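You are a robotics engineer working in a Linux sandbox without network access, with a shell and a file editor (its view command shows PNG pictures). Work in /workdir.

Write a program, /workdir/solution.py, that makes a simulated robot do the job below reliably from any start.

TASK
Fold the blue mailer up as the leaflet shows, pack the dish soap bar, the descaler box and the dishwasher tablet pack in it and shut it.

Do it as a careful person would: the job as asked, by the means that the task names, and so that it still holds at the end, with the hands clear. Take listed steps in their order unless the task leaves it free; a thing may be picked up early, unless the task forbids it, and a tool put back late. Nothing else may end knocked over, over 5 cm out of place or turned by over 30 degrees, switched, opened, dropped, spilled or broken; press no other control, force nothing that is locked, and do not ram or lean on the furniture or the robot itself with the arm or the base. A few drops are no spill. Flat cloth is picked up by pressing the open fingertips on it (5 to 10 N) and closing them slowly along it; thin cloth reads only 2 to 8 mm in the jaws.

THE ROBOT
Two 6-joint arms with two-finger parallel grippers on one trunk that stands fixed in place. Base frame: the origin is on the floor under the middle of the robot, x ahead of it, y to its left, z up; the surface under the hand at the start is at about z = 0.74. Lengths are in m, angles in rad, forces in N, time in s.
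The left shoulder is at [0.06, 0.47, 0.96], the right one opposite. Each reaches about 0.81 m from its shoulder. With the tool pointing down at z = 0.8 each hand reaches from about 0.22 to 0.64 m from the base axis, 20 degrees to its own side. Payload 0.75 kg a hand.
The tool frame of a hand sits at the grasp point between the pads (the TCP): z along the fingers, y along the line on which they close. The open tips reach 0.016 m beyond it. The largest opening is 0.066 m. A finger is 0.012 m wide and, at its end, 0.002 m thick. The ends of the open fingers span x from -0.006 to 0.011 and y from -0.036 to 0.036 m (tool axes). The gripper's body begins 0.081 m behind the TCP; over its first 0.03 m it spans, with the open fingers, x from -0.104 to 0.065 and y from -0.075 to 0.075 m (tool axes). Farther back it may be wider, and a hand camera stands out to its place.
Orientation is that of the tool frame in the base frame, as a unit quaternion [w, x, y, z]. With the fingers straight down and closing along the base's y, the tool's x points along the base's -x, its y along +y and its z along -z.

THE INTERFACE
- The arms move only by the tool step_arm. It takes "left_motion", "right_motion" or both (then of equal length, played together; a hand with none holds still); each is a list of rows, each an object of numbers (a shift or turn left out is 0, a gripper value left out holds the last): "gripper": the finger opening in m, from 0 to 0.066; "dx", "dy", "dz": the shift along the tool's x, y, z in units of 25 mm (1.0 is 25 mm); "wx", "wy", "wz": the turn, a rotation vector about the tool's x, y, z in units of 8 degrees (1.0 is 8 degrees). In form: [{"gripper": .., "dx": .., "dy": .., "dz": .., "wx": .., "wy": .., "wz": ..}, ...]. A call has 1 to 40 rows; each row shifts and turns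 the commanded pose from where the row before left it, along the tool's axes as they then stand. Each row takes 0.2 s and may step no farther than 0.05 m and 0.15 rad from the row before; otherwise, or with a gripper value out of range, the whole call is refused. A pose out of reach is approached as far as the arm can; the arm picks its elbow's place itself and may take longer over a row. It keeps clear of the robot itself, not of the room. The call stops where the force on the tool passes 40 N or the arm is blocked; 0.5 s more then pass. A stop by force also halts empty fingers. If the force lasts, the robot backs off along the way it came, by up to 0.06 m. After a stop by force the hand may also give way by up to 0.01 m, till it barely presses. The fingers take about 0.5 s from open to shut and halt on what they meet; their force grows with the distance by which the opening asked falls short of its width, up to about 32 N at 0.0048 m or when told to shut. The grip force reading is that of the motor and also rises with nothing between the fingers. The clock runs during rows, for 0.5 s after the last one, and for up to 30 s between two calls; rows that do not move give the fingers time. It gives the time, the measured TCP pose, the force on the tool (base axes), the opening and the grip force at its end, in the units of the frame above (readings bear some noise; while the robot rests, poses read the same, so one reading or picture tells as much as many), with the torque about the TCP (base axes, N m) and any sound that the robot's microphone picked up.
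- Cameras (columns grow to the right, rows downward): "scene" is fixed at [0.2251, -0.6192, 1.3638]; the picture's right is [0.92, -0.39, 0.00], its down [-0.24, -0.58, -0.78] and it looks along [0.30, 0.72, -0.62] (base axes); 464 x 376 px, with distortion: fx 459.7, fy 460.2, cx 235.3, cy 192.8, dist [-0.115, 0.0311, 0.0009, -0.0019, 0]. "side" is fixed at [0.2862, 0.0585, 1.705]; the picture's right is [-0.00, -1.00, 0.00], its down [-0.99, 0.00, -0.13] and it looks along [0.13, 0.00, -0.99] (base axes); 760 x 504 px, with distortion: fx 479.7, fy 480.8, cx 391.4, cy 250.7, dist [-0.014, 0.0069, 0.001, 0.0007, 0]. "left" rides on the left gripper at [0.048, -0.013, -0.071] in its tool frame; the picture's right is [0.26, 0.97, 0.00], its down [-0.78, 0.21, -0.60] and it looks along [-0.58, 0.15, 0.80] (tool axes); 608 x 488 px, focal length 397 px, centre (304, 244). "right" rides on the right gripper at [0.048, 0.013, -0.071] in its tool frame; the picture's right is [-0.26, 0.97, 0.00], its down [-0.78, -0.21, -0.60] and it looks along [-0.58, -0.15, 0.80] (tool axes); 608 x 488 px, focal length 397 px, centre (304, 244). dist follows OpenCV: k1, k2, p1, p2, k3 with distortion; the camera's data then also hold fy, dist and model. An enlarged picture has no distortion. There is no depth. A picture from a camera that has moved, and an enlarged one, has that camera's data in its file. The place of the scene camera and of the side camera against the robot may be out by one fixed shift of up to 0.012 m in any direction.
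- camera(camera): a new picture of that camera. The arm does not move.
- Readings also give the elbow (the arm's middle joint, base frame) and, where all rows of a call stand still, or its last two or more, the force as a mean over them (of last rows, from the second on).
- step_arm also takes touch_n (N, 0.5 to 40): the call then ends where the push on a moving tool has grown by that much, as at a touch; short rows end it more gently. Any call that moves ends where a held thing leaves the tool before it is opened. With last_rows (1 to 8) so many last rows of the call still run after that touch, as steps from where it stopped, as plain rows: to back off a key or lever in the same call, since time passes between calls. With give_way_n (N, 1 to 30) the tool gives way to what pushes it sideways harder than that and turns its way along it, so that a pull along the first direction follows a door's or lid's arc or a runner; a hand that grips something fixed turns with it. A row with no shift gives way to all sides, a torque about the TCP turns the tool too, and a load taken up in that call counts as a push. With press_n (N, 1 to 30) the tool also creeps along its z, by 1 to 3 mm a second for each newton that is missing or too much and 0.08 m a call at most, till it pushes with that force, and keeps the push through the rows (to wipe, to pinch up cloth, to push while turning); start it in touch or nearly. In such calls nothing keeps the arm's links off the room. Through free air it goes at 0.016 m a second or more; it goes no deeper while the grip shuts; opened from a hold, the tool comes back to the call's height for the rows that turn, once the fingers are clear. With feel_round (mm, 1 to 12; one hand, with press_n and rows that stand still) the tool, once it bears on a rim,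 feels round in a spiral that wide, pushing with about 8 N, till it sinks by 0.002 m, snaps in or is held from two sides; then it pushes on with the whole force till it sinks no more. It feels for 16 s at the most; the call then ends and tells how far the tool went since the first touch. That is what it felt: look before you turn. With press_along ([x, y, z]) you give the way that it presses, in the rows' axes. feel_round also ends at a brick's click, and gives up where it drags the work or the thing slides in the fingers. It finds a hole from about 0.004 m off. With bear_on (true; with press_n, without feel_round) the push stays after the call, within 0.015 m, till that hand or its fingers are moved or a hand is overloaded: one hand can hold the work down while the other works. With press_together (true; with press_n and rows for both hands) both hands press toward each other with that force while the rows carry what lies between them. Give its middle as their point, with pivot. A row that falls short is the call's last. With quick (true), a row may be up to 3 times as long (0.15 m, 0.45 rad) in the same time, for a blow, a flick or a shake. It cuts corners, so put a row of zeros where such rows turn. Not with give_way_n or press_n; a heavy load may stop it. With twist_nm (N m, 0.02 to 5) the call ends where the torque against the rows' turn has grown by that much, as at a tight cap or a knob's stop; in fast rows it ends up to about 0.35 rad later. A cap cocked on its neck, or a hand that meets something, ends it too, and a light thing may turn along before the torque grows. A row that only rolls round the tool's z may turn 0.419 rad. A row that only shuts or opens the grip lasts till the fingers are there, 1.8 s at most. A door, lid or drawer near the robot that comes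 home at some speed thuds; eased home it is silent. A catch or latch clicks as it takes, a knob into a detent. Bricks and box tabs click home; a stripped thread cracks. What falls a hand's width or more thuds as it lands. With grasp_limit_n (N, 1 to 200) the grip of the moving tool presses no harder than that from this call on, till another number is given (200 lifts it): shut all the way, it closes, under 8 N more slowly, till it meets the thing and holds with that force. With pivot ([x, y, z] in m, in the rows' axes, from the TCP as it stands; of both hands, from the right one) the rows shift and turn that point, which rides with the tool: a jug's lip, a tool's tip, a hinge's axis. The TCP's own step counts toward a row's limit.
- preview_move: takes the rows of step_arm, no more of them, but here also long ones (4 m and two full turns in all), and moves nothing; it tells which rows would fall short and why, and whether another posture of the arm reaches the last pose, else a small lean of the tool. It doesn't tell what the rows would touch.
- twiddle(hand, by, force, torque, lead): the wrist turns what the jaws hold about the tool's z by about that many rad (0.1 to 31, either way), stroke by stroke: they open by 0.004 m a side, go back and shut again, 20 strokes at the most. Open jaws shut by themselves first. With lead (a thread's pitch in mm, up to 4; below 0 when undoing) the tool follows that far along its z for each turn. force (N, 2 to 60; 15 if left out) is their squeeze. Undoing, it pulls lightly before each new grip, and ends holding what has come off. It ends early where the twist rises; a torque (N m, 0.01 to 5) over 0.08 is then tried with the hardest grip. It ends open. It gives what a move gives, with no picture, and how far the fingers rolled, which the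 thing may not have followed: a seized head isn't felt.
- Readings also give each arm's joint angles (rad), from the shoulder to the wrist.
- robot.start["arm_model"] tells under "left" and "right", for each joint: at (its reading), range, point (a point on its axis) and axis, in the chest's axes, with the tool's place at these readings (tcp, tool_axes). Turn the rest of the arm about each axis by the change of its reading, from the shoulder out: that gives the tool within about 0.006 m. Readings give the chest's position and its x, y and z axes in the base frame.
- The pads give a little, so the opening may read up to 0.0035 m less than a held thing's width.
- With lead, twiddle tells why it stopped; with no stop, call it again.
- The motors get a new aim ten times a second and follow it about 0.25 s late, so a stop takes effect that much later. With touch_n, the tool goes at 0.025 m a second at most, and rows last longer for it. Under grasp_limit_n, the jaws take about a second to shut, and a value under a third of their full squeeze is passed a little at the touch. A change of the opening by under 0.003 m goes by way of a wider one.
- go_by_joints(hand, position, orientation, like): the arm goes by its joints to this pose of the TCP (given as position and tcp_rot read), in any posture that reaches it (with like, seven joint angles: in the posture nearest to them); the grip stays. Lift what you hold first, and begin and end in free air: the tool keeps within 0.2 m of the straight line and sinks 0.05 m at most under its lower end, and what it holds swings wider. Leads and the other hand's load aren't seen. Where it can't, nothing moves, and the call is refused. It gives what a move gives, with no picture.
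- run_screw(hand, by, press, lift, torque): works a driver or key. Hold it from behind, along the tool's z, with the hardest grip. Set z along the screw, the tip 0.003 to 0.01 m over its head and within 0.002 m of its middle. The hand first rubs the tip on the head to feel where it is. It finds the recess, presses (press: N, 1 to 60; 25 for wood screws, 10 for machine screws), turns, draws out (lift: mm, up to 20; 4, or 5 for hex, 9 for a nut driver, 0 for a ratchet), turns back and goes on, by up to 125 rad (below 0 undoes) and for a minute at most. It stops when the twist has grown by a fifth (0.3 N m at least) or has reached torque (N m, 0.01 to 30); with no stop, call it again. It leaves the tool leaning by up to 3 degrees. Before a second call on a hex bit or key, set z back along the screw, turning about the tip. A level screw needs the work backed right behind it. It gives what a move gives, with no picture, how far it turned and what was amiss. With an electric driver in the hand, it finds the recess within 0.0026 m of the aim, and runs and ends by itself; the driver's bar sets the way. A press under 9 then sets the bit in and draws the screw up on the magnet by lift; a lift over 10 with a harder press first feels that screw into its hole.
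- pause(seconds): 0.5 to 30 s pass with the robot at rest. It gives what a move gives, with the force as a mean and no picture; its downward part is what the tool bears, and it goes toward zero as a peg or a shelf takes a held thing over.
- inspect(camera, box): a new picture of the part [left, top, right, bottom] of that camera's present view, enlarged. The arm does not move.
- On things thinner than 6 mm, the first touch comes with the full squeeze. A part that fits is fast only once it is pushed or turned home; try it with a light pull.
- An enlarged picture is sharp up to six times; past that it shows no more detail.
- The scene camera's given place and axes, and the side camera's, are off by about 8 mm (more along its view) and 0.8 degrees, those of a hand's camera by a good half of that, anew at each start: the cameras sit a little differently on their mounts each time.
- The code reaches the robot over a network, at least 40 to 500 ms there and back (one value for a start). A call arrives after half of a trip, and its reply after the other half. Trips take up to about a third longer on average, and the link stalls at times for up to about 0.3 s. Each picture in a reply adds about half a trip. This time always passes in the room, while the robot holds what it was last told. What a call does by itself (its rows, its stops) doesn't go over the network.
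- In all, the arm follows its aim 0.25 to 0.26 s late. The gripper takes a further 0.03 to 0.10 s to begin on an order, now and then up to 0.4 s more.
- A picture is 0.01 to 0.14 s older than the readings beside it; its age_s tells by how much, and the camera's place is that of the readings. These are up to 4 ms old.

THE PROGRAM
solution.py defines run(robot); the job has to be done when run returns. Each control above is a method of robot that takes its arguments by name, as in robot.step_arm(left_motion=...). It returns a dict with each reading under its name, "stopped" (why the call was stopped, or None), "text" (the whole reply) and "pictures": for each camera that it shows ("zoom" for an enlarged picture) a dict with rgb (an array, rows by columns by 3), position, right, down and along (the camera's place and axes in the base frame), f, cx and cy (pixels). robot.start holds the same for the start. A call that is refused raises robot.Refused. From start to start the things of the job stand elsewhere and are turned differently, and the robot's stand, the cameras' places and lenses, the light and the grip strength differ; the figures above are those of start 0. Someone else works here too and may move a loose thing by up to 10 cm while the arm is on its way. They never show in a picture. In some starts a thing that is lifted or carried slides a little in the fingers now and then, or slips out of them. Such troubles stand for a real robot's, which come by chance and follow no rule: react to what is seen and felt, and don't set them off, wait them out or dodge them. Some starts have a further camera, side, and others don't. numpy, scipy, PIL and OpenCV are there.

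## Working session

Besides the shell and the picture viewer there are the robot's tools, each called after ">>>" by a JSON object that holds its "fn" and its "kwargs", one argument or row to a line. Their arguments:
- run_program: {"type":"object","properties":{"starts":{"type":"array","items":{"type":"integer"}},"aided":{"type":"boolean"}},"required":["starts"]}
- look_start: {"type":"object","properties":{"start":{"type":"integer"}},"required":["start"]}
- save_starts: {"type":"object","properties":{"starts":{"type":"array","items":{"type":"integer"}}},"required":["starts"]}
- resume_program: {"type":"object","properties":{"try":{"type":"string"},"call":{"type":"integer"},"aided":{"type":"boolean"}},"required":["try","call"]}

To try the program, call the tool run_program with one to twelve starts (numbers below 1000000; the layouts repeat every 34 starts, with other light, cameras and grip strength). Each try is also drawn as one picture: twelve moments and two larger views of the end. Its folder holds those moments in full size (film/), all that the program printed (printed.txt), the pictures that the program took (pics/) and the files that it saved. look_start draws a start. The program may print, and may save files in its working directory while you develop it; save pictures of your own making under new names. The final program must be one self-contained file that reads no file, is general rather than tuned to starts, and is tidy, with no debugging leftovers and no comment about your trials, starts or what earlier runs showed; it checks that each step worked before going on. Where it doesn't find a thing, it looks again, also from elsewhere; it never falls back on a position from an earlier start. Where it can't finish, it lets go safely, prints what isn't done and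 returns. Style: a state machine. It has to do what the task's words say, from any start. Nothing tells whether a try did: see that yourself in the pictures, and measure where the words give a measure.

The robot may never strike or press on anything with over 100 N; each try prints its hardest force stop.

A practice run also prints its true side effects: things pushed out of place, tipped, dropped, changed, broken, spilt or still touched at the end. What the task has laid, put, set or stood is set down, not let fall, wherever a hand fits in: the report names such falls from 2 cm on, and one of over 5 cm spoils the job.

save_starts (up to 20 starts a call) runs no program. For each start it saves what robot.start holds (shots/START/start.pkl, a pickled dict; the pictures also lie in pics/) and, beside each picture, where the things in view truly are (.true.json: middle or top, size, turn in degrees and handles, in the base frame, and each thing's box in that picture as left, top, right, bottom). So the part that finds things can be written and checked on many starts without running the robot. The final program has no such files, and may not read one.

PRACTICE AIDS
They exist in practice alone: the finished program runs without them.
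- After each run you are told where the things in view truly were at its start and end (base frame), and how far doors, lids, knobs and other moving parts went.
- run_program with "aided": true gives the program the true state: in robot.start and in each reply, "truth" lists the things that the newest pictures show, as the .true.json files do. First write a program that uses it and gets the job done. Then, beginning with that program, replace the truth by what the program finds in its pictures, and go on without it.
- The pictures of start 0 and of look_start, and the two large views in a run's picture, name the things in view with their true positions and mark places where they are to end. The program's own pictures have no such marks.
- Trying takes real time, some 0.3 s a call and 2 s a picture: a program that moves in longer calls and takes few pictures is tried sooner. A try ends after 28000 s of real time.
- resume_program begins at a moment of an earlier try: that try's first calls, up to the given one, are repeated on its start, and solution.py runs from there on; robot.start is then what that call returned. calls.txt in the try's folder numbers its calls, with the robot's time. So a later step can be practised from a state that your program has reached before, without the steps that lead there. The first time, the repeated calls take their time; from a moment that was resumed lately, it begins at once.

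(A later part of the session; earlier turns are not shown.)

```bash
cd /workdir; cat dev/final/40_view.py dev/final/50_calibration.py dev/final/60_room.py dev/final/70_body.py dev/final/90_job.py dev/harness.py tools/build.py tools/fl.py
```

```text
# ---------------------------------------------------------------- pictures

def camera_pose(picture):
    axes = Rotation.from_matrix(np.stack([picture["right"], picture["down"], picture["along"]], 1)).as_matrix()
    return pose(axes, in_mm(picture["position"]))


def sample(image, pixels):
    flat = np.float32(pixels).reshape(len(pixels), -1, 2)
    return cv2.remap(image, flat[..., 0], flat[..., 1], cv2.INTER_LINEAR, borderValue=0).reshape(pixels.shape[:-1])


class View:
    """A picture with its camera, and its pixels sorted by colour against that of the table's wood."""

    def __init__(self, picture, source, joints=None):
        self.source, self.joints, self.pose = source, joints, camera_pose(picture)
        self.focal, self.centre = picture["f"], np.array([picture["cx"], picture["cy"]]) - 0.5
        rgb = picture["rgb"]
        if picture.get("dist") is not None:
            def matrix(fy):
                return np.array([[self.focal, 0, self.centre[0]], [0, fy, self.centre[1]], [0, 0, 1]])
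            rgb = cv2.undistort(rgb, matrix(picture.get("fy", self.focal)), np.array(picture["dist"], float), None,
                                matrix(self.focal))
        self.size = np.array(rgb.shape[1::-1])
        red, green, blue = cv2.split(cv2.GaussianBlur(np.float32(rgb), (0, 0), 0.7) + 8)
        self.contrast = blue - red
        blueness, greenness, light = np.log(blue / red), np.log(green / red), (red + green + blue) / 3
        warm = (blueness < -0.12) & (greenness > -0.4) & (red > 70)
        middle, _ = self.project(grid(np.arange(300, 540, 4), np.arange(-290, 220, 4), [0]).reshape(-1, 3))
        u, v = np.int32(middle[self.contains(middle)]).T
        wood = (v[warm[v, u]], u[warm[v, u]]) if warm[v, u].sum() > 150 else warm if warm.any() else slice(None)
        self.blueness = blueness - np.median(blueness[wood])
        self.greenness = greenness - np.median(greenness[wood])
        self.light = light / np.median(light[wood])
        self.neutral = 0.9 * np.clip(-np.median(blueness[wood]), 0.4, 0.65)
        self.blue = np.float32((self.blueness > self.neutral + 0.28) & (self.greenness > 0.25))
        self.wood = np.float32((np.abs(self.blueness) < 0.22) & (np.abs(self.greenness) < 0.1) & (self.light > 0.3))
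        self.ground = np.float32((self.blueness < 0.25) & (self.light > 0.25)
                                 | (self.blueness < self.neutral + 0.15) & (self.light > 0.85))

    @property
    def eye(self):
        return self.pose[:3, 3]

    def project(self, points):
        local = (points - self.eye) @ self.pose[:3, :3]
        depth = np.maximum(local[..., 2], 1.0)
        return local[..., :2] / depth[..., None] * self.focal + self.centre, depth

    def rays(self, pixels):
        return np.c_[(pixels - self.centre) / self.focal, np.ones(len(pixels))] @ self.pose[:3, :3].T

    def contains(self, pixels, margin=3):
        return ((pixels > margin) & (pixels < self.size - 1 - margin)).all(-1)

    def seen_at(self, image, points):
        return sample(image, self.project(points)[0])


def best_match(evidence, centre, span, height, outlines, yaws, cell, ring):
    """The place at which flat outlines best fit the evidence (a function of points: +1 on the thing, -1 beside it).

    Gives the pose, and the share of the thing and of a ring round it that agree.
    """
    radius = int((max(np.linalg.norm(outline, axis=1).max() for outline in outlines) + ring) / cell) + 1
    xs, ys = (c + cell * np.arange(-radius - s // cell, radius + s // cell + 1) for c, s in zip(centre, span))
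    seen = np.float32(evidence(grid(xs, ys, [height])[:, :, 0]))
    best = (-np.inf, None, 0, 0)
    for yaw in yaws:
        inside = np.zeros((2 * radius + 1,) * 2, np.uint8)
        for outline in outlines:
            corners = outline @ turn(Z, yaw)[:2, :2].T / cell + radius
            cv2.fillPoly(inside, [np.int32(corners[:, ::-1] * 16)], 1, shift=4)
        around = cv2.dilate(inside, cv2.getStructuringElement(cv2.MORPH_ELLIPSE, (2 * int(ring / cell) + 1,) * 2)) - inside
        scores = cv2.matchTemplate(seen, np.float32(inside) - around, cv2.TM_CCORR)
        i, j = np.unravel_index(scores.argmax(), scores.shape)
        if scores[i, j] > best[0]:
            patch = seen[i:i + 2 * radius + 1, j:j + 2 * radius + 1]
            best = (scores[i, j], on_table(xs[i + radius], ys[j + radius], yaw), patch[inside > 0].mean(),
                    -patch[around > 0].mean())
    return best[1:]


def card_evidence(views):
    def evidence(points):
        votes = np.array([view.seen_at(view.blue - view.wood, points) for view in views])
        return votes.sum(0) / np.maximum(np.abs(votes).sum(0), 1)
    return evidence


def match_edges(view, mailer, reach):
    """Pair the card's edges that should show with the nearest change from blue to ground, within reach mm.

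    Gives the points, their panels, the direction in space in which each was measured, and by how many mm it is off.
    """
    T = mailer.poses()[EDGE_PANEL]
    face = T[:, :3, 2] * np.sign(((view.eye - T[:, :3, 3]) * T[:, :3, 2]).sum(1))[:, None]
    points = np.einsum("nij,nj->ni", T[:, :3, :2], EDGE_POINT) + T[:, :3, 3] + face * CARD / 2
    outward = np.einsum("nij,nj->ni", T[:, :3, :2], EDGE_NORMAL)
    pixels, depth = view.project(points)
    sight = (points - view.eye) / np.linalg.norm(points - view.eye, axis=1)[:, None]
    across = np.cross(sight, np.cross(outward, face))
    across *= np.sign((across * outward).sum(1))[:, None] / (np.linalg.norm(across, axis=1)[:, None] + 1e-9)
    normal = (across @ view.pose[:3, :2])
    mm_per_pixel = depth / view.focal * np.linalg.norm(normal, axis=1)
    normal /= np.linalg.norm(normal, axis=1)[:, None] + 1e-9
    use = np.flatnonzero(view.contains(pixels) & (depth > 40) & ((sight * face).sum(1) < -0.15))
    shows = np.abs(mailer.first_hit(view.eye, points[use] - 1.5 * outward[use] - view.eye) - 1) * depth[use] < 1.5
    free = np.isinf(mailer.first_hit(view.eye, points[use] + 3.5 * across[use] - view.eye))
    cut_shows = EDGE_IS_CUT[use] & (-(sight * outward).sum(1) * CARD / mm_per_pixel > 3)[use]
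    use = use[shows & (free | cut_shows)]
    if len(use) == 0:
        return points[use], EDGE_PANEL[use], across[use], np.zeros(0)
    span = np.clip(reach / np.median(mm_per_pixel[use]), 3, 70)
    offsets, width = np.linspace(-span, span, 49), max(1.0, span / 24)

    def profile(image, lead):
        return sample(image, pixels[use, None] + (offsets + lead * width)[:, None] * normal[use, None])

    step = profile(view.contrast, -1) - profile(view.contrast, 1)
    peak = step >= ndimage.maximum_filter1d(step, 2 * int(2.5 * width * 24 / span) + 1, axis=1)
    beyond = np.maximum(profile(view.ground, 2.5), profile(view.ground, 5))
    valid = peak & (step > 10) & (profile(view.blue, -2.5) > 0.5) & (beyond > 0.5)
    valid[:, [0, -1]] = False
    nearest = np.where(valid, np.abs(offsets), np.inf).argmin(1)
    found = valid.any(1)
    use = use[found]
    return points[use], EDGE_PANEL[use], across[use], offsets[nearest[found]] * mm_per_pixel[use]


def robust_weights(misses, reach):
    return 1 / (1 + (misses / max(reach / 4, 0.5)) ** 2)


# ---------------------------------------------------------------- calibration on the flat blank

def find_blank(views):
    """The flat blank's pose, to within the error of the cameras."""
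    frame, inside, _ = best_match(card_evidence(views), (390, 0), (220, 320), CARD, OUTLINES, range(-90, 91, 4), 5, 25)
    return frame if inside > 0.45 else None


def sight_blank(view, frame):
    """The camera's pose against the flat blank and how sharply that is known, or None if too little of it shows."""
    x, y, yaw = place_of(frame)
    seeming, inside, _ = best_match(card_evidence([view]), (x, y), (48, 48), CARD, OUTLINES, yaw + np.arange(-10, 11, 2), 3, 20)
    if inside < 0.1:
        return None
    blank, given = Mailer(seeming), view.pose
    prior = np.diag(1 / np.r_[[10] * 3, [0.06] * 3] ** 2)
    for reach in (14, 10, 7, 5, 3, 2, 1.5, 1.5):
        points, _, across, misses = match_edges(view, blank, reach)
        J = -np.hstack([across, np.cross(points - view.eye, across)])
        weighted = J.T * robust_weights(misses, reach)
        information = weighted @ J
        step = np.linalg.solve(information + prior, weighted @ misses - prior @ difference(given, view.pose))
        view.pose = displaced(view.pose, step)
    relative, view.pose = inverse(seeming) @ view.pose, given
    if (np.abs(misses) < 1).sum() < 50 or np.median(np.abs(misses)) > 0.6:
        return None
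    spread = np.linalg.inv(information + prior / 100) + np.diag(np.r_[[0.5] * 3, [0.002] * 3] ** 2)
    return relative, np.linalg.cholesky(np.linalg.inv(spread)).T


def calibrate(arms, views, frame):
    """Fit the joint offsets, the cameras' places and the blank's pose to all sightings of the blank.

    Sets the arms; gives the blank's pose, the fixed cameras' poses and how many sightings of each camera agree.
    """
    sightings = [(view, *sighting) for view in views if (sighting := sight_blank(view, frame))]
    given = {arm.name: arm.camera for arm in arms.values()}
    given |= {view.source: view.pose for view in views if view.joints is None}
    by_name = {arm.name: arm for arm in arms.values()}
    spread = np.r_[[40, 40, 10], np.tile([0.03, 0.02, 0.02, 0.05, 0.03, 0.07], 2), np.tile([6] * 3 + [0.012] * 3, len(given))]

    def unpack(values):
        values = values * spread
        offsets = dict(zip(by_name, values[3:15].reshape(2, 6)))
        cameras = {name: displaced(T, step) for (name, T), step in zip(given.items(), values[15:].reshape(-1, 6))}
        return on_table(*(place_of(frame) + values[:3])), offsets, cameras

    def disagreement(values):
        blank, offsets, cameras = unpack(values)
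        rows = []
        for view, relative, sharpness in sightings:
            T = cameras[view.source]
            if view.joints is not None:
                T = by_name[view.source].chain(view.joints + offsets[view.source])[0] @ T
            rows.append(sharpness @ difference(blank @ relative, T))
        return np.reshape(rows, (-1, 6))

    fit = least_squares(lambda values: np.r_[disagreement(values).ravel(), values], np.zeros(len(spread)),
                        loss="soft_l1", f_scale=2.5, max_nfev=25)
    blank, offsets, cameras = unpack(fit.x)
    for name, arm in by_name.items():
        arm.offsets, arm.camera = offsets[name], cameras.pop(name)
    agreeing = [view.source for (view, _, _), row in zip(sightings, disagreement(fit.x)) if np.linalg.norm(row) < 7]
    return blank, cameras, {name: agreeing.count(name) for name in given}


# ---------------------------------------------------------------- the room

class Room:
    """What stands round the work place, as a map of heights: the robot's stand, the rack and the leaflet."""

    CELL = 5
    XS, YS, ZS = np.arange(100, 801, CELL), np.arange(-560, 561, CELL), np.arange(0, 301, CELL)
    STAND_EDGE, STAND_HEIGHT = 175, 80

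    def __init__(self):
        self.set_heights(np.zeros((len(self.XS), len(self.YS))))

    def set_heights(self, heights):
        heights[self.XS <= self.STAND_EDGE] = self.STAND_HEIGHT
        solid = self.ZS < heights[..., None]
        self.distance = np.int16(self.CELL * (ndimage.distance_transform_edt(~solid) - ndimage.distance_transform_edt(solid)))

    def clearance(self, points):
        cells = np.rint((points - [self.XS[0], self.YS[0], 0]) / self.CELL).astype(int)
        cells = np.clip(cells, 0, np.array(self.distance.shape) - 1)
        return self.distance[tuple(cells.T)].min() - self.CELL / 2


# ---------------------------------------------------------------- moving and looking

class Body:
    """Both arms and the cameras."""

    def __init__(self, robot):
        self.robot = robot
        self.arms = {side: Arm(robot.start, side) for side in SIDES}
        self.fixed = {name: View(picture, name) for name, picture in robot.start["pictures"].items()
                      if name not in SIDES.values()}
        self.fixed_poses = {name: view.pose for name, view in self.fixed.items()}
        self.clicked = False

    def take(self, reply):
        for arm in self.arms.values():
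            arm.read(reply)
        self.clicked |= "click" in str(reply.get("heard"))
        return reply

    def pause(self, seconds):
        self.take(self.robot.pause(seconds=seconds))

    def play(self, paths, grips=None, loads=None, gradual=False, pace=30, swing=0.11, resumed=False, **options):
        """Run joint paths ({side: path}) together, changing grips (at once or gradually) and loads on the way."""
        paths = {side: self.arms[side].subdivided(path, pace, swing) for side, path in paths.items()}
        loads = {side: np.array((loads or {}).get(side, arm.load), float) for side, arm in self.arms.items()}
        count = max(max(len(path), int(np.linalg.norm(loads[side] - self.arms[side].load) / 5) + 1)
                    for side, path in paths.items())
        motions = {}
        for side, path in paths.items():
            arm = self.arms[side]
            rows = motions[arm.name + "_motion"] = arm.rows(path + [path[-1]] * (count - len(path)), loads[side])
            if side in (grips or {}):
                end = grips[side]
                for row, opening in zip(rows, np.linspace(arm.grip, end, len(path) + 1)[1:] if gradual else [end]):
                    if opening == end or min(abs(opening - arm.grip), abs(opening - end)) > 3.2:
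                        arm.grip, row["gripper"] = opening, float(opening) / 1000
        for first in range(0, count, 40):
            reply = self.take(self.robot.step_arm(**{name: rows[first:first + 40] for name, rows in motions.items()}, **options))
            if reply["stopped"]:
                rest = {}
                for side, arm in self.arms.items():
                    path = paths.get(side, [arm.goal])
                    rest[side] = path[int(np.argmin([np.linalg.norm(q - arm.joints) for q in path])):]
                    arm.forget_orders()
                if resumed or "held thing" not in reply["stopped"]:
                    raise Trouble(f"a move was stopped: {reply['stopped']}")
                return self.play(rest, grips, loads, gradual, pace, swing, True, **options)

    def move(self, targets, pace=20, **how):
        """Move tools ({side: poses}) in straight lines through the poses."""
        paths = {}
        for side, poses in targets.items():
            arm = self.arms[side]
            paths[side] = arm.trace([T for A, B in zip([arm.aim] + poses, poses) for T in line(A, B, pace)])
        self.play(paths, **how)

    def settle(self, side, times=1):
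        """Bring a free hand nearer to its aim."""
        arm = self.arms[side]
        for _ in range(times):
            if np.linalg.norm(difference(arm.pose, arm.aim)[:3]) > 1:
                error = arm.goal - arm.joints
                arm.learn()
                arm.drift = np.where(np.abs(error) > 0.001, np.sign(error), 0)
                self.play({side: [arm.goal]})

    def anchor(self, side):
        """Give a free arm its aim afresh, so that the rows that follow start from a known order."""
        arm = self.arms[side]
        T = arm.chain(arm.order)[0]
        x, y, z, w = Rotation.from_matrix(T[:3, :3]).as_quat().tolist()
        self.take(self.robot.go_by_joints(hand=arm.name, position=(T[:3, 3] / 1000 + TABLE_TOP).tolist(),
                                          orientation=[w, x, y, z], like=np.insert(arm.order, 2, 0).tolist()))
        arm.anchored = True

    def hand_view(self, side):
        arm = self.arms[side]
        view = View(self.robot.camera(camera=arm.name)["pictures"][arm.name], arm.name, arm.joints)
        view.pose = arm.pose @ arm.camera
        return view

    def fixed_view(self, name, around=None, radius=0):
        """A picture of a fixed camera: all of it, or enlarged round a point."""
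        if around is None:
            view = View(self.robot.camera(camera=name)["pictures"][name], name)
        else:
            whole = self.fixed[name]
            middle, depth = whole.project(np.asarray(around, float))
            half = np.minimum(whole.size / whole.size[1] * radius * whole.focal / depth, whole.size / 2)
            middle = np.clip(middle, half, whole.size - half)
            box = np.int32(np.r_[middle - half, middle + half]).tolist()
            view = View(self.robot.inspect(camera=name, box=box)["pictures"]["zoom"], name)
        view.pose = self.fixed_poses[name]
        return view


def viewpoint(arm, direction, housing, target, distance):
    """A tool pose whose camera looks at target from a distance; directions are given as (ahead, inward, up)."""
    mirror = np.array([1, -arm.side, 1])
    axes = axes_from(mirror * direction, -mirror * housing)
    eye = target - distance * axes @ arm.camera[:3, 2]
    return pose(axes, eye - axes @ arm.camera[:3, 3])


class Job:
    def __init__(self, robot):
        self.body = Body(robot); self.room = Room(); self.state = "survey"
    def step(self, state): return getattr(self, state)()
    def run(self): self.step("survey")
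    def survey(self):
        b = self.body; views = []
        for d, h, t, r in [((0,.3,-1),(1,.7,0),(420,20),380),((0,0.25,-1),(1,0,0),(590,100),380),((0,0,-1),(1,0,0),(540,280),380),((0,.35,-1),(0,-1,0),(350,320),330),((-.4,0,-1),(1,0,0),(370,300),330)]:
            b.play({k: [a.posture(viewpoint(a, np.array(d), np.array(h), np.array([t[0], k*t[1], 0]), r))] for k, a in b.arms.items()}, pace=40, swing=0.125)
            for k, a in b.arms.items():
                if not a.anchored: b.anchor(k)
                views.append(b.hand_view(k))
        rest = {k: a.posture(viewpoint(a, np.array([0,0,-1]), np.array([1,0,0]), np.array([480, k*430, 0]), 380)) for k, a in b.arms.items()}
        b.play({k: [q] for k, q in rest.items()}, pace=40, swing=0.125)
        for n in b.fixed: views.append(b.fixed_view(n))
        M = find_blank(views); print(place_of(M)); c = M[:3, 3]
        for n in b.fixed: b.fixed_view(n, apply(M, [70, 0, 0]), 240)
        H = np.zeros((len(Room.XS), len(Room.YS))); H[:, Room.YS > c[1] + 265] = 125; H = np.maximum(H, 2 * (Room.XS - c[0] - 240)[:, None]); self.room.set_heights(H)
        for k, a in b.arms.items():
            for d, h, t, r in [((0,.2,-1),(1,0,0),(90,40),260),((0,.2,-1),(1,0,0),(20,130),190),((-.3,0.1,-1),(1,1,0),(100,90),220),((0,.35,-1),(0,1,0),(30,20),280),((0,0,-1),(0,1,0),(100,60),210),((0.25,0.15,-1),(-1,0,0),(0,100),210),((0,1,-2),(-1,1,0),(-20,80),270),((0,1,-1),(1,0,0),(70,40),260),((0,1,-.65),(1,0,0),(30,60),290),((0,1,-.5),(1,0,-1),(70,70),250),((0,1,-.75),(0,0,-1),(30,90),260),((-.3,1,-.7),(-1,0,-1),(0,70),270),((0,1,-.4),(-1,0,-1),(0,50),280),((0,1,-1.2),(-1,0,-.3),(0,60),270),((0,.2,-1),(1,0,0),(90,40),260)]:
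                q = a.posture(viewpoint(a, np.array(d), np.array(h), c + [t[0], k*t[1], 0], r))
                if q is None: continue
                P = np.vstack([a.shape(p) for p in np.linspace(a.goal, q, 12)])
                if self.room.clearance(P) < 12 or P[:, 2].min() < 35: print("skip", k, d, h); continue
                b.play({k: [q]}, pace=40, swing=0.125); b.hand_view(k)
            b.play({k: [rest[k]]}, pace=40, swing=0.125)


# ================================================================ DEV HARNESS
import pickle as _pk, time as _time, traceback as _tb, zlib as _zl, sys as _sys
np.set_printoptions(precision=1, suppress=True, linewidth=200)
LOG = []; MARKS = []; JOB = []
def fmt(v): return " ".join("%.0f" % u for u in v)
class Proxy:
    def __init__(s, robot, n=0):
        s._r = robot; s.n = n; s.start = robot.start; s.Refused = robot.Refused; s.last = robot.start; s.t = 0; s.truth = robot.start.get("truth")
    def __getattr__(s, k):
        f = getattr(s._r, k)
        def g(*a, **kw):
            if k == "inspect" or k == "camera": s.cam = kw["camera"]
            s.n += 1; r = f(*a, **kw); s.last = r; s.t = r.get("time", s.t)
            if r.get("truth"): s.truth = r["truth"]
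            if r.get("stopped"): print("   STOP", s.n, where(), r["stopped"])
            if r.get("heard"): print("   heard", s.n, where(), r["heard"])
            return r
        return g
def where():
    return "/".join("%s:%d" % (f.name, f.lineno) for f in _tb.extract_stack()[:-2] if f.name in vars(Job) and f.name not in ("run", "go", "travel"))
_view_init = View.__init__
def _init(s, picture, source, joints=None):
    _view_init(s, picture, source, joints)
    if JOB:
        j = JOB[0]; p = j.body.robot
        s.entry = dict(kind="view", call=p.n, source=source, joints=joints, meta={k: v for k, v in picture.items() if k != "rgb"}, where=where(), truth=p.last.get("truth"))
        LOG.append(s.entry)
View.__init__ = _init
for _name in ("hand_view", "fixed_view"):
    def _wrap(f):
        def g(*a, **k):
            v = f(*a, **k); v.entry["pose"] = v.pose; return v
        return g
    setattr(Body, _name, _wrap(getattr(Body, _name)))
CLASSES = {c.__name__: c for c in globals().copy().values() if isinstance(c, type) and c.__module__ == Arm.__module__}
def pack_state(o):
    if isinstance(o, Proxy): return None
    if isinstance(o, View): return ("@", "View", {k: v for k, v in vars(o).items() if k in ("source", "joints", "pose", "focal", "centre", "size")})
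    if type(o).__name__ in CLASSES and not isinstance(o, tuple): return ("@", type(o).__name__, pack_state(vars(o)))
    if type(o) is dict: return {k: pack_state(v) for k, v in o.items()}
    if type(o) is list: return [pack_state(v) for v in o]
    return o
def unpack_state(o):
    if type(o) is tuple and len(o) == 3 and isinstance(o[0], str) and o[0] == "@":
        x = object.__new__(CLASSES[o[1]]); x.__dict__.update(unpack_state(o[2])); return x
    if type(o) is dict: return {k: unpack_state(v) for k, v in o.items()}
    if type(o) is list: return [unpack_state(v) for v in o]
    return o
_step = Job.step
def _logged_step(s, state):
    MARKS.append((state, s.body.robot.n, _zl.compress(_pk.dumps(pack_state(s)))))
    print("== %s call %d t=%d" % (state, s.body.robot.n, s.body.robot.t))
    if state in STOP_AT: raise KeyboardInterrupt
    return _step(s, state)
Job.step = _logged_step
STOP_AT = ()
def run(robot):
    proxy = Proxy(robot)
    if RESUME:
        state, proxy.n, blob = RESUME; job = unpack_state(_pk.loads(_zl.decompress(blob))); job.body.robot = proxy; job.body.take(robot.start); job.state = state
    else:
        _pk.dump({k: v for k, v in robot.start.items() if k != "pictures"} | {"pictures": {n: {k: v for k, v in p.items() if k != "rgb"} for n, p in robot.start["pictures"].items()}}, open("start.pkl", "wb"))
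        job = Job(proxy)
    JOB.append(job)
    try: job.run()
    except KeyboardInterrupt: pass
    except Exception: print(_tb.format_exc()[-1500:])
    finally:
        _pk.dump(LOG, open("log.pkl", "wb")); _pk.dump(MARKS, open("marks.pkl", "wb")); print("calls", proxy.n, "time", proxy.t)
"""build.py final | build.py dev/override.py [RUN START MARK_INDEX_OR_NAME]"""
import sys,glob,pickle
src=''.join(open(f).read() for f in sorted(glob.glob('/workdir/dev/final/*.py')))
if sys.argv[1]!='final':
    src+=open('/workdir/dev/harness.py').read(); R=None
    if len(sys.argv)>2:
        d=glob.glob(f'/workdir/runs/{int(sys.argv[2]):03d}_start{sys.argv[3]}')[0]; M=pickle.load(open(d+'/marks.pkl','rb')); k=sys.argv[4]
        R=[m for m in M if m[1]==int(k)][-1] if k.isdigit() else [m for m in M if m[0]==k][0]
        if len(sys.argv)>5: R=(sys.argv[5],)+R[1:]
        print('resume',d.split('/')[-1],'call',R[1],R[0],len(R[2]))
    src+=f'RESUME={R!r}\n'+''.join(open(f).read() for f in sys.argv[1].split(','))
compile(src,'s','exec'); open('/workdir/solution.py','w').write(src)
import sys,pickle,glob,json,os,time
sys.path.insert(0,'/workdir/tools'); from mont import mont
exec(compile(''.join(open(f).read() for f in sorted(glob.glob('/workdir/dev/final/*.py'))),'/workdir/tmp/all.py','exec'))
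open('/workdir/tmp/all.py','w').write(''.join(open(f).read() for f in sorted(glob.glob('/workdir/dev/final/*.py'))))
np.set_printoptions(precision=1,suppress=True,linewidth=200)
TP=pickle.load(open('/workdir/tmp/true_pose.pkl','rb'))
def true_M(s): y,c=TP[s%34]; return on_table(c[0],c[1],np.degrees(y))
def start(s): return pickle.load(open(f'/workdir/shots/{s}/start.pkl','rb'))
def truth(s):
    T={}
    for f in glob.glob(f'/workdir/shots/{s}/pics/*.true.json'):
        for t in json.load(open(f))['things']: T[t['name']]=t
    return T
SAVED=list(range(34))+list(range(1020,1040))
def rundir(n,s=None): return sorted(glob.glob(f'/workdir/runs/{n:03d}_start{"*" if s is None else s}'))
def overlay(view,rgb,m,col=(0,255,255),reach=3):
    im=rgb[:,:,::-1].copy()
    P=m.poses()
    for T,o in zip(P,OUTLINES):
        p=np.vstack([np.linspace(a,b,12) for a,b in zip(o,np.roll(o,-1,0))]); sg=np.sign((view.eye-T[:3,3])@T[:3,2]); Q=apply(T,np.c_[p,np.full(len(p),sg*1.4)]); uv,d=view.project(Q)
        vis=(m.first_hit(view.eye,Q-view.eye)>1-4/d)&(d>15)
        for i in range(len(uv)-1):
            if vis[i] and vis[i+1]: cv2.line(im,tuple(np.int32(uv[i]*8)),tuple(np.int32(uv[i+1]*8)),col,1,cv2.LINE_AA,3)
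    if reach:
        p,_,a,ms=match_edges(view,m,reach)
        for u in view.project(p+a*ms[:,None])[0]: cv2.circle(im,tuple(np.int32(u*8)),12,(0,0,255),-1,cv2.LINE_AA,3)
    return im
def load_log(d):
    L=pickle.load(open(d+'/log.pkl','rb')); return L
def load_start(d):
    st=pickle.load(open(d+'/start.pkl','rb'))
    for n,p in st['pictures'].items(): p['rgb']=cv2.imread(f'{d}/pics/000_{n}.png')[:,:,::-1]
    return st
def rgb_of(d,e): return cv2.imread(glob.glob(f"{d}/pics/{e['call']:03d}_*.png")[0])[:,:,::-1]
def view_of(d,e):
    v=View({**e['meta'],'rgb':rgb_of(d,e)},e['source'],e['joints']); v.pose=e.get('pose',v.pose); return v
```

```bash
cd /workdir; cat dev/x.py
```

```text
np.set_printoptions(precision=1,suppress=True,linewidth=200)
class X(Body):
    dyl=0
    def __init__(s,robot):
        super().__init__(robot)
        s.arm["left"].off=np.radians([-1.0,-0.1,0.1,2.0,0.4,-2.6]); s.arm["right"].off=np.radians([-0.2,0.2,-0.4,0.2,0.7,-4.2])
        s.W=pose(rotv([0,0,YAW22]),[*C22,0.74]); s.cams=pickle.loads(CAMS)
    def tip(s,h,dy=0): return apply(inv(s.W)@s.arm[h].T,TIP+[0,dy/1000,0])*1000
    def snap(s,label,P=(0,0,30),half=130,cam="side",dy=0):
        c=s.cams[cam]; box=boxof(c,apply(s.W,np.array(P)/1000),half/1000); s.pic(cam,box,label); s.say(label,s.log[-1]["truth"],dy)
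    def say(s,label,truth=None,dy=0):
        o=[]
        for t in truth or []:
            n=t["name"][12:]
            if t["name"]=="blue mailer": o.insert(0,"M%s y%d t%d"%(np.round(apply(inv(s.W),t["centre"])*1000).astype(int),t["yaw"]+90,t["tilt"]))
            elif "now" in t and abs(t["now"])>=1.5: o.append(n.replace("left ","L").replace("right ","R").replace(" wall","").replace("wall ","").replace("lid wing","wing")+"=%.0f"%t["now"])
        f=lambda v:" ".join("%.0f"%u for u in v)
        print(label,"L",f(s.tip("left",s.dyl)),"/",f(s.arm["left"].force),"R",f(s.tip("right",dy)),"/",f(s.arm["right"].force),"|"," ".join(sorted(o)))
    def mv(s,step=0.02,grip={},load={},opts={},**p): s.move({h:[s.W@T for T in (v if isinstance(v,list) else [v])] for h,v in p.items()},step,grip=grip,load=load,**opts)
    def sw(s,grip={},**p): s.swing({h:s.W@T for h,T in p.items()},grip=grip)
def grab(b,T,f=8,g=None):
    """put hands down (tool poses by height) and press"""
    b.sw(grip={h:0 if g is None else g for h in T},**{h:t(50) for h,t in T.items()}); b.learn(*T)
    b.mv(**{h:t(9) for h,t in T.items()}); b.settle(*T,n=1); b.mv(step=0.003,**{h:t(2.8) for h,t in T.items()})
    b.mv(load={h:[0,0,-f] for h in T},**{h:t(2.8) for h,t in T.items()})
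def release(b,*hands,up=50):
    b.move({h:b.arm[h].aim for h in hands},load={h:[0,0,0] for h in hands}); b.move({h:pose(np.eye(3),[0,0,up/1000])@b.arm[h].aim for h in hands})
DRY=False
def rehome(b):
    if DRY and b.W[0,3]<0.33: b.W=pose(np.eye(3),[0.365,0.025,0.74])
    b.pic("side",boxof(b.cams["side"],b.W[:3,3],0.15),"rehome"); t=[t for t in b.log.pop()["truth"] or [] if t["name"]=="blue mailer"]
    if t: b.W=pose(rotv([0,0,np.radians(t[0]["yaw"]+90)]),[*t[0]["centre"][:2],0.74]); print("home",t[0]["centre"],t[0]["yaw"])
def lean(k,t): return [0,-k*sd(t),-cd(t)]
def run(robot):
    b=X(robot)
    try: go(b)
    finally: b.save()
class Count:
    def __init__(s,robot,n): s._r=robot; s.n=n; s.start=robot.start; s.Refused=robot.Refused
    def __getattr__(s,k):
        f=getattr(s._r,k)
        def g(*a,**kw): s.n+=1; return f(*a,**kw)
        return g
def freeze(b):
    d={k:v for k,v in b.__dict__.items() if k not in("robot","log","r","arm","cams")}
    return pickle.dumps((b.robot.n,d,{h:{k:v for k,v in a.__dict__.items() if k!="kin"} for h,a in b.arm.items()}))
def run(robot):
    robot=Count(robot,0); st=robot.start
    if STATE: robot.start={**pickle.loads(START0),**{k:v for k,v in st.items() if k!="arm_model"}}
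    b=X(robot); marks={}
    if STATE:
        robot.n,d,arms=pickle.loads(STATE); b.__dict__.update(d)
        for h in HANDS: b.arm[h].__dict__.update(arms[h])
    try:
        for f in STEPS[FIRST:]:
            marks[f.__name__]=freeze(b); f(b)
        marks["end"]=freeze(b)
    except RuntimeError as e: print("ERR",e)
    finally:
        b.save(); pickle.dump(marks,open("marks.pkl","wb")); print("marks",{k:pickle.loads(v)[0] for k,v in marks.items()})
HAND={1:"left",-1:"right"}
def side(k,x,u,z,e,g=66,az=0,roll=0,flip=1):
    """hand of side k, pointing inward at elevation e; the lower fingertip at (x,k*u,z)"""
    d=[sd(az)*cd(e),-k*cd(az)*cd(e),-sd(e)]; R=frame(d,[-flip,0,0])@rotv([0,0,np.radians(k*roll)])
    return tool([x,k*u,z],d,R[:,0],k*flip*g/2)
def span(k,x,u,z,t): return tool([x,k*u,z+5*sd(t)],lean(k,t),[0,k,0])
def go1(b,k,path,load=None,g=None,step=0.02,**kw):
    h=HAND[k]; b.mv(step=step,grip={} if g is None else {h:tuple(v/1000 for v in g) if isinstance(g,tuple) else g/1000},load={} if load is None else {h:load},opts=kw,**{h:path})
def sw1(b,k,T,g=None): h=HAND[k]; b.sw(grip={} if g is None else {h:g/1000},**{h:T}); b.learn(h)
def hold2(b,k,x,u,t,f): grab(b,{HAND[k]:lambda z:span(k,x,u,z,t)},f,0.066)
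def look(b,label,k=-1,P=(0,0,40),half=170,g=66,cam="side"):
    b.dyl=g/2 if k==1 else 0; b.snap(label,P,half,cam,dy=-g/2 if k==-1 else 0)
def truth_of(b,name,P):
    b.pic("side",boxof(b.cams["side"],P,0.12)); t=[t for t in b.log.pop()["truth"] or [] if t["name"]==name]
    return t[0] if t else dict(centre=P,yaw=0)
def carry(b,k,name,P,to,yaw):
    t=truth_of(b,name,P); h=HAND[k]; a=t["yaw"]%180+90
    def at(p,a,z): return pose(frame([0,0,-1],[cd(a),sd(a),0]),[p[0],p[1],0.74+z/1000])
    a=(a+90-180+k*-40+90)%180-90+180+k*40
    b.swing({h:at(t["centre"],a,80)},grip={h:0.066}); b.learn(h); b.move({h:at(t["centre"],a,19)}); b.move({h:b.arm[h].aim},grip={h:0.0})
    b.move({h:[at(t["centre"],a,70),at(to,yaw,70),at(to,yaw,20)]}); b.move({h:b.arm[h].aim},grip={h:0.066}); b.move({h:at(to,yaw,90)})
def pry(b,k,x,hinge,r,peak=38,e=33,N=7,name=""):
    h=HAND[k]; u=hinge+r; tip=lambda:b.tip(h,k*33)*[1,k,1]; go1(b,k,side(k,x,u+8,8,e)); b.settle(h)
    for attempt in range(4):
        go1(b,k,[side(k,x,u+6,4,e),side(k,x,u+4,1,e)],step=0.003); go1(b,k,side(k,x,u+4,1,e),load=[0,0,-3]); p0=tip(); go1(b,k,[side(k,x,u,1,e)]*2,load=[0,-k*N,-3])
        p=tip(); f=b.arm[h].force; at=lambda a:side(k,x,p[1]-r+r*cd(a),0.8+r*sd(a),e)
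        go1(b,k,[at(peak*i/5) for i in (1,2,3,4,5)],load=[0,-k*N*0.6*cd(peak),-N*0.6*sd(peak)+1]); p1=tip(); f1=b.arm[h].force; look(b,"pried",k)
        go1(b,k,[side(k,x,u+5,r*sd(peak)*0.8,e),side(k,x,u+12,10,e),side(k,x,u+9,5,e)],load=[0,0,0]); b.pic(h,label="before")
        go1(b,k,side(k,x,u-12,5,e),step=0.005); p2=tip(); print("  down",p0,"push",p,f,"top",p1,f1,"probe",p2,b.arm[h].force); b.pic(h,label="probe")
        if DRY or angle(b,name)>8: return
        go1(b,k,side(k,x,u+8,8,e))
    raise RuntimeError("no lift")
def holdB(x,t): return lambda z:tool([x,0,z+5*sd(t)],[sd(t),0,-cd(t)],[1,0,0])
def ready(b):
    for k in (1,-1): h=HAND[k]; b.anchor(h,best_joints(b.arm[h],b.W@span(k,0,130,120,20)))
def drag(b):
    at=lambda dx:{HAND[k]:(lambda z,k=k:span(k,dx,130,z,20)) for k in (1,-1)}
    grab(b,at(0),6,0.066); b.mv(step=0.015,**{h:t(2.8) for h,t in at(60).items()}); release(b,*HANDS,up=80); b.mv(**{h:pose(np.eye(3),[0,0.08*k,0.1])@at(60)[h](50) for k,h in HAND.items()}); rehome(b)
def park(b):
    carry(b,-1,"dishwasher tablet pack",[0.476,-0.189,0.748],[0.26,-0.30],180)
def wedge(b,k,s,r,hinge,end,peak,f,e=33,N=5):
    h=HAND[k]; at=lambda a,u:side(k,s*(45.5+r*cd(a)+4*sd(a)),u,0.5+r*sd(a),e); tip=lambda:b.tip(h,k*33)*[1,k,1]
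    go1(b,k,[at(4,end-20),at(3,hinge+6)],step=0.007,load=[0,-k*2,0])
    go1(b,k,[at(2,hinge),at(2,hinge-4),at(2,hinge-5)],load=[0,-k*N,0]); look(b,"wedged",k)
    go1(b,k,[at(4,hinge-5),at(6,hinge-6)],load=[0,-k*3,f])
    go1(b,k,[at(a,hinge-6) for a in np.arange(10,peak+1,10)],load=[-s*f*sd(peak),0,f*cd(peak)]); b.take(b.robot.pause(seconds=3)); look(b,"heaved",k)
    go1(b,k,[at(a,hinge-6) for a in np.arange(peak-10,peak/2-15,-10)],load=[0,0,0]); go1(b,k,at(peak/2-14,end+25)); look(b,"off",k)
def hold3(b,k,T,f,g=66):
    h=HAND[k]; a=b.arm[h]
    if a.load[2]<-1: b.move({h:a.aim},load={h:[0,0,0]}); b.move({h:pose(np.eye(3),[0,0,0.012])@a.aim})
    up=pose(np.eye(3),[0,0,max(0,0.74+0.04-a.aim[2,3])])@a.aim; near=np.linalg.norm(a.aim[:3,3]-(b.W@T(0))[:3,3])<0.06
    if near: b.move({h:[up,b.W@T(25)]},grip={h:g/1000})
    else:
        b.move({h:pose(np.eye(3),[0,0,max(0,0.74+0.11-a.aim[2,3])])@a.aim}); sw1(b,k,T(95),g)
    go1(b,k,T(9)); b.settle(h,n=1); go1(b,k,T(2.8),step=0.003); go1(b,k,T(2.8),load=[0,0,-f])
def hB(k,x,u,t): return lambda z:tool([x,k*u,z+5*sd(t)],[sd(t),0,-cd(t)],[1,0,0])
def hC(k,x,u,t): return lambda z:span(k,x,u,z,t)
def stroke(b,k,s,R,a0,a1,f,e0,g=0,wait=4):
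    def at(a,u=None):
        r=np.interp(a,[30,140],R); e=np.interp(a,[90,150],[e0,40 if g==0 else e0]); d=1+5*sd(a)
        return side(k,s*(45.5+r*cd(a)+d*sd(a)),np.interp(a,[40,100],[73,64]) if u is None else u,1.4+r*sd(a)-d*cd(a),e,g)
    go1(b,k,at(a0,150),g=g); go1(b,k,at(a0))
    go1(b,k,[at(a) for a in np.arange(a0+10,91,10)],load=[-s*f,0,0]); look(b,"mid",k,g=g)
    go1(b,k,[at(a) for a in np.linspace(100,a1,5)],load=[-s*f*sd(a1),0,f*cd(a1)]); b.take(b.robot.pause(seconds=wait)); look(b,"peak",k,g=g)
    go1(b,k,[at(a) for a in np.arange(a1-10,a1*0.55-25,-10)],load=[0,0,0],step=0.03); go1(b,k,at(a1*0.55-20,150)); look(b,"off",k,g=g)
def push_front(b,k,a0,a1,t=8,wait=4):
    h=HAND[k]; r=53
    def at(a,up=0): d=2+4*sd(a); return tool([-(45.5+r*cd(a)+d*sd(a)),0,1.4+r*sd(a)-d*cd(a)+up],[sd(t),0,-cd(t)],[-1,0,0])
    b.move({h:pose(np.eye(3),[0,0,0.08])@b.arm[h].aim}); sw1(b,k,at(a0-25,70),66); go1(b,k,at(a0-25))
    go1(b,k,[at(a) for a in np.arange(a0-15,91,10)],load=[3,0,0]); look(b,"mid",k,g=0)
    go1(b,k,[at(a) for a in np.linspace(100,a1,5)],load=[3*sd(a1),0,3*cd(a1)-1]); b.take(b.robot.pause(seconds=wait)); look(b,"peak",k,g=0)
    go1(b,k,[at(a) for a in np.arange(a1-10,55,-10)],load=[0,0,0],step=0.03); go1(b,k,at(60,70)); look(b,"off",k,g=0)
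def angle(b,name,P=(0,0,30)):
    for cam in ("side","scene"):
        b.pic(cam,boxof(b.cams[cam],apply(b.W,np.array(P)/1000),0.15)); T=b.log.pop()["truth"] or []
        t=[t["now"] for t in T if t["name"]=="blue mailer "+name]
        if t: return t[0]
def roll_back(b,k,a0,a1,r=172,wait=4):
    h=HAND[k]
    def at(a,u=52,be=0):
        rad=np.array([cd(a),0,sd(a)]); return tool(np.array([45.5,k*u,1.4])+r*rad,np.array([0,-k*cd(be),0])-sd(be)*rad,rad)
    b.move({h:pose(np.eye(3),[0,k*0.03,0.09])@b.arm[h].aim}); sw1(b,k,at(a0+4,165),66); go1(b,k,at(a0+2)); go1(b,k,[at(a0+2)]*2,g=0); look(b,"gripped",k,g=0); print(b.arm[h].opening)
    go1(b,k,[at(a) for a in np.linspace(a0+6,90,10)],step=0.03); look(b,"mid",k,g=0)
    go1(b,k,[at(a) for a in np.linspace(96,a1,9)],step=0.03); b.take(b.robot.pause(seconds=wait)); look(b,"peak",k,g=0)
    go1(b,k,[at(a) for a in np.linspace(a1-6,84,10)],step=0.03); go1(b,k,[at(84)]*2,g=66); go1(b,k,at(84,165)); look(b,"off",k,g=0)
def shift(b,k,T,x,y,yaw,f):
    """with the hand holding lightly at T, drag the blank to a new pose and press"""
    h=HAND[k]; W=pose(rotv([0,0,np.radians(yaw)]),[x,y,0.74]); n=int(max(abs(np.degrees(logr(W[:3,:3].T@b.W[:3,:3])[2]))/3,np.linalg.norm(W[:3,3]-b.W[:3,3])/0.015))+1
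    b.move({h:[blend(b.W,W,(i+1)/n)@T(2.8) for i in range(n)]}); b.W=W; go1(b,k,T(2.8),load=[0,0,-f])
def err(b,h): a=b.arm[h]; return (b.W[:3,:3].T@(apply(a.T,TIP)-apply(a.aim,TIP)))*1000

def up(b,k,z,dy=0): h=HAND[k]; b.move({h:pose(np.eye(3),[0,k*dy/1000,z/1000])@b.arm[h].aim})
def unload(b,k): h=HAND[k]; b.move({h:b.arm[h].aim},load={h:[0,0,0]})
def front_pinch(k,a,u=35,t=42,r=25,dz=0):
    w=np.array([-cd(a),0,sd(a)]); y=np.array([0,k,0.]); return tool(np.array([-45.55,0,1.4+dz])+r*w+u*y,-cd(t)*w-sd(t)*y,y)
def ear_sweep(b,k,s,a,end=150,e=45,rw=22,rho=32,wait=3):
    w=np.array([s*cd(a),0,sd(a)]); n=np.array([-s*sd(a),0,cd(a)]); y=np.array([0,k,0.])
    def at(f,dz=0):
        p=np.array([s*45.55,k*79.9,1.4+dz])+rw*w+rho*(cd(f)*y+sd(f)*n)-4*(-sd(f)*y+cd(f)*n)
        return side(k,p[0],k*p[1],p[2],e,0,flip=-s)
    T=at(-25); sw1(b,k,pose(np.eye(3),[0,k*0.05,0.06])@T,0); go1(b,k,T)
    go1(b,k,[at(f) for f in np.linspace(-10,end,14)]); b.take(b.robot.pause(seconds=wait)); look(b,"ear peak",k,g=0)
    go1(b,k,[at(f) for f in np.linspace(end-15,60,7)]); go1(b,k,pose(np.eye(3),[0,k*0.06,0.03])@at(60)); look(b,"ear off",k,g=0)
def jaw(k,u,z,e,g,inner,x=0):
    """hand in the y-z plane, housing to the front; the inner or the outer fingertip at (u,z)"""
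    return side(k,x,u,z,e,-g if inner else g,flip=-1)
arc=lambda a,r=116:(83.3+r*cd(a)+2*sd(a),1.4+r*sd(a)-2*cd(a))
over=lambda a,r=50:(81.5-r*sd(a)+2*cd(a),66+r*cd(a)+2*sd(a))
def flap1(b,k,x=0):
    go1(b,k,[jaw(k,*arc(a),33,66,0,x) for a in np.linspace(8,45,6)])
    go1(b,k,[jaw(k,*arc(a),33,66,0,x) for a in np.linspace(52,88,6)])
    go1(b,k,[jaw(k,*over(a),33,66,0,x) for a in np.linspace(10,70,5)])
    go1(b,k,[jaw(k,*over(a),33,66,0,x) for a in np.linspace(55,10,4)]+[jaw(k,*arc(a),33,66,0,x) for a in (80,70,60)]+[jaw(k,190,110,33,66,0,x)],step=0.03); look(b,"off",k)
def inner(a,r):
    """point on the outer face of the inner wall, rolled over by a, r from its crease"""
    t=np.interp(a,[0,60,120,165,180],[0,48,88,84,72]); return 83.3-6.85*sd(t)-r*sd(a)+2*cd(a),64.4+6.85*cd(t)+r*cd(a)+2*sd(a)
def flap2(b,k,x=0):
    sw1(b,k,jaw(k,172,116,68,66,1,x),66)
    go1(b,k,[jaw(k,*arc(a,121),68,66,1,x) for a in np.linspace(55,88,5)]+[jaw(k,*inner(75*s,53),68+12*s,66,1,x) for s in np.linspace(0,1,7)[1:]])
    go1(b,k,[jaw(k,*inner(75+45*s,54),80+10*s,66,1,x) for s in np.linspace(0,1,7)[1:]]); look(b,"o120",k,g=-66)
def flap3(b,k,x=0):
    h=HAND[k]; P=[inner(a,54) for a in (120,126,132,138,144,150,156,162)]; G=np.linspace(66,30,8)
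    go1(b,k,[jaw(k,*p,90,g,1,x) for p,g in zip(P[1:],G[1:])],g=(66,30)); look(b,"g30",k,g=-30)
    for attempt in range(3):
        go1(b,k,[jaw(k,75,12,90,10,1,x)]*2,g=0,load=[0,0,0],grasp_limit_n=200); look(b,"shut",k,g=-10); print(b.arm[h].opening,b.r["right_gripper_force"]); heard=b.r.get("heard")
        for z,f in ((10,8),(7,13)):
            if heard: break
            go1(b,k,[jaw(k,75,z,90,10,1,x)]*2,g=0,load=[0,0,-f],grasp_limit_n=10); heard=b.r.get("heard"); look(b,"push",k,g=-10)
        if heard: break
        go1(b,k,[jaw(k,73,12,90,16,1,x)]*2,g=16,load=[0,0,0])
    b.move({h:b.arm[h].T},load={h:[0,0,-5]},grip={h:0.0},grasp_limit_n=200)
def turned(T,w,dy=0): R=rotv(np.radians(w)); p=apply(T,TIP+[0,dy/1000,0]); return pose(R,p-R@p)@T
def hD(k,x,u,tx,ty): return lambda z:tool([x,k*u,z+5*sd(ty)],[sd(tx),-k*sd(ty),-cd(tx)*cd(ty)],[0,k,0])
def heave_pose(k,s,a,u,r=50,e=33,roll=0): return turned(side(k,s*(45.5+r*cd(a)+4*sd(a)),u,0.5+r*sd(a),e),[0,-s*roll*a,0],k*33)
def ear_pose(k,s,a,f,e,rw,rho=32,az=0,flip=-1,off=4):
    w=np.array([s*cd(a),0,sd(a)]); n=np.array([-s*sd(a),0,cd(a)]); y=np.array([0,k,0.])
    p=np.array([s*45.55,k*79.9,1.4])+rw*w+rho*(cd(f)*y+sd(f)*n)-off*(-sd(f)*y+cd(f)*n)
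    return side(k,p[0],k*p[1],p[2],e,0,az=az,flip=flip)
def jawflip(k,u,z,e,g,inner,x=0,flip=-1): return side(k,x,u,z,e,-g if inner else g,flip=flip)
def aimed(k,tip,e,az,flip,roll=0,dy=0):
    d=np.array([sd(az)*cd(e),-k*cd(az)*cd(e),-sd(e)]); R=frame(d,-flip*np.array([cd(az),k*sd(az),0]))@rotv([0,0,np.radians(k*roll)]); return tool(tip,d,R[:,0],dy)
def off(x=0,y=0,z=0): return pose(np.eye(3),np.array([x,y,z])/1000)
```

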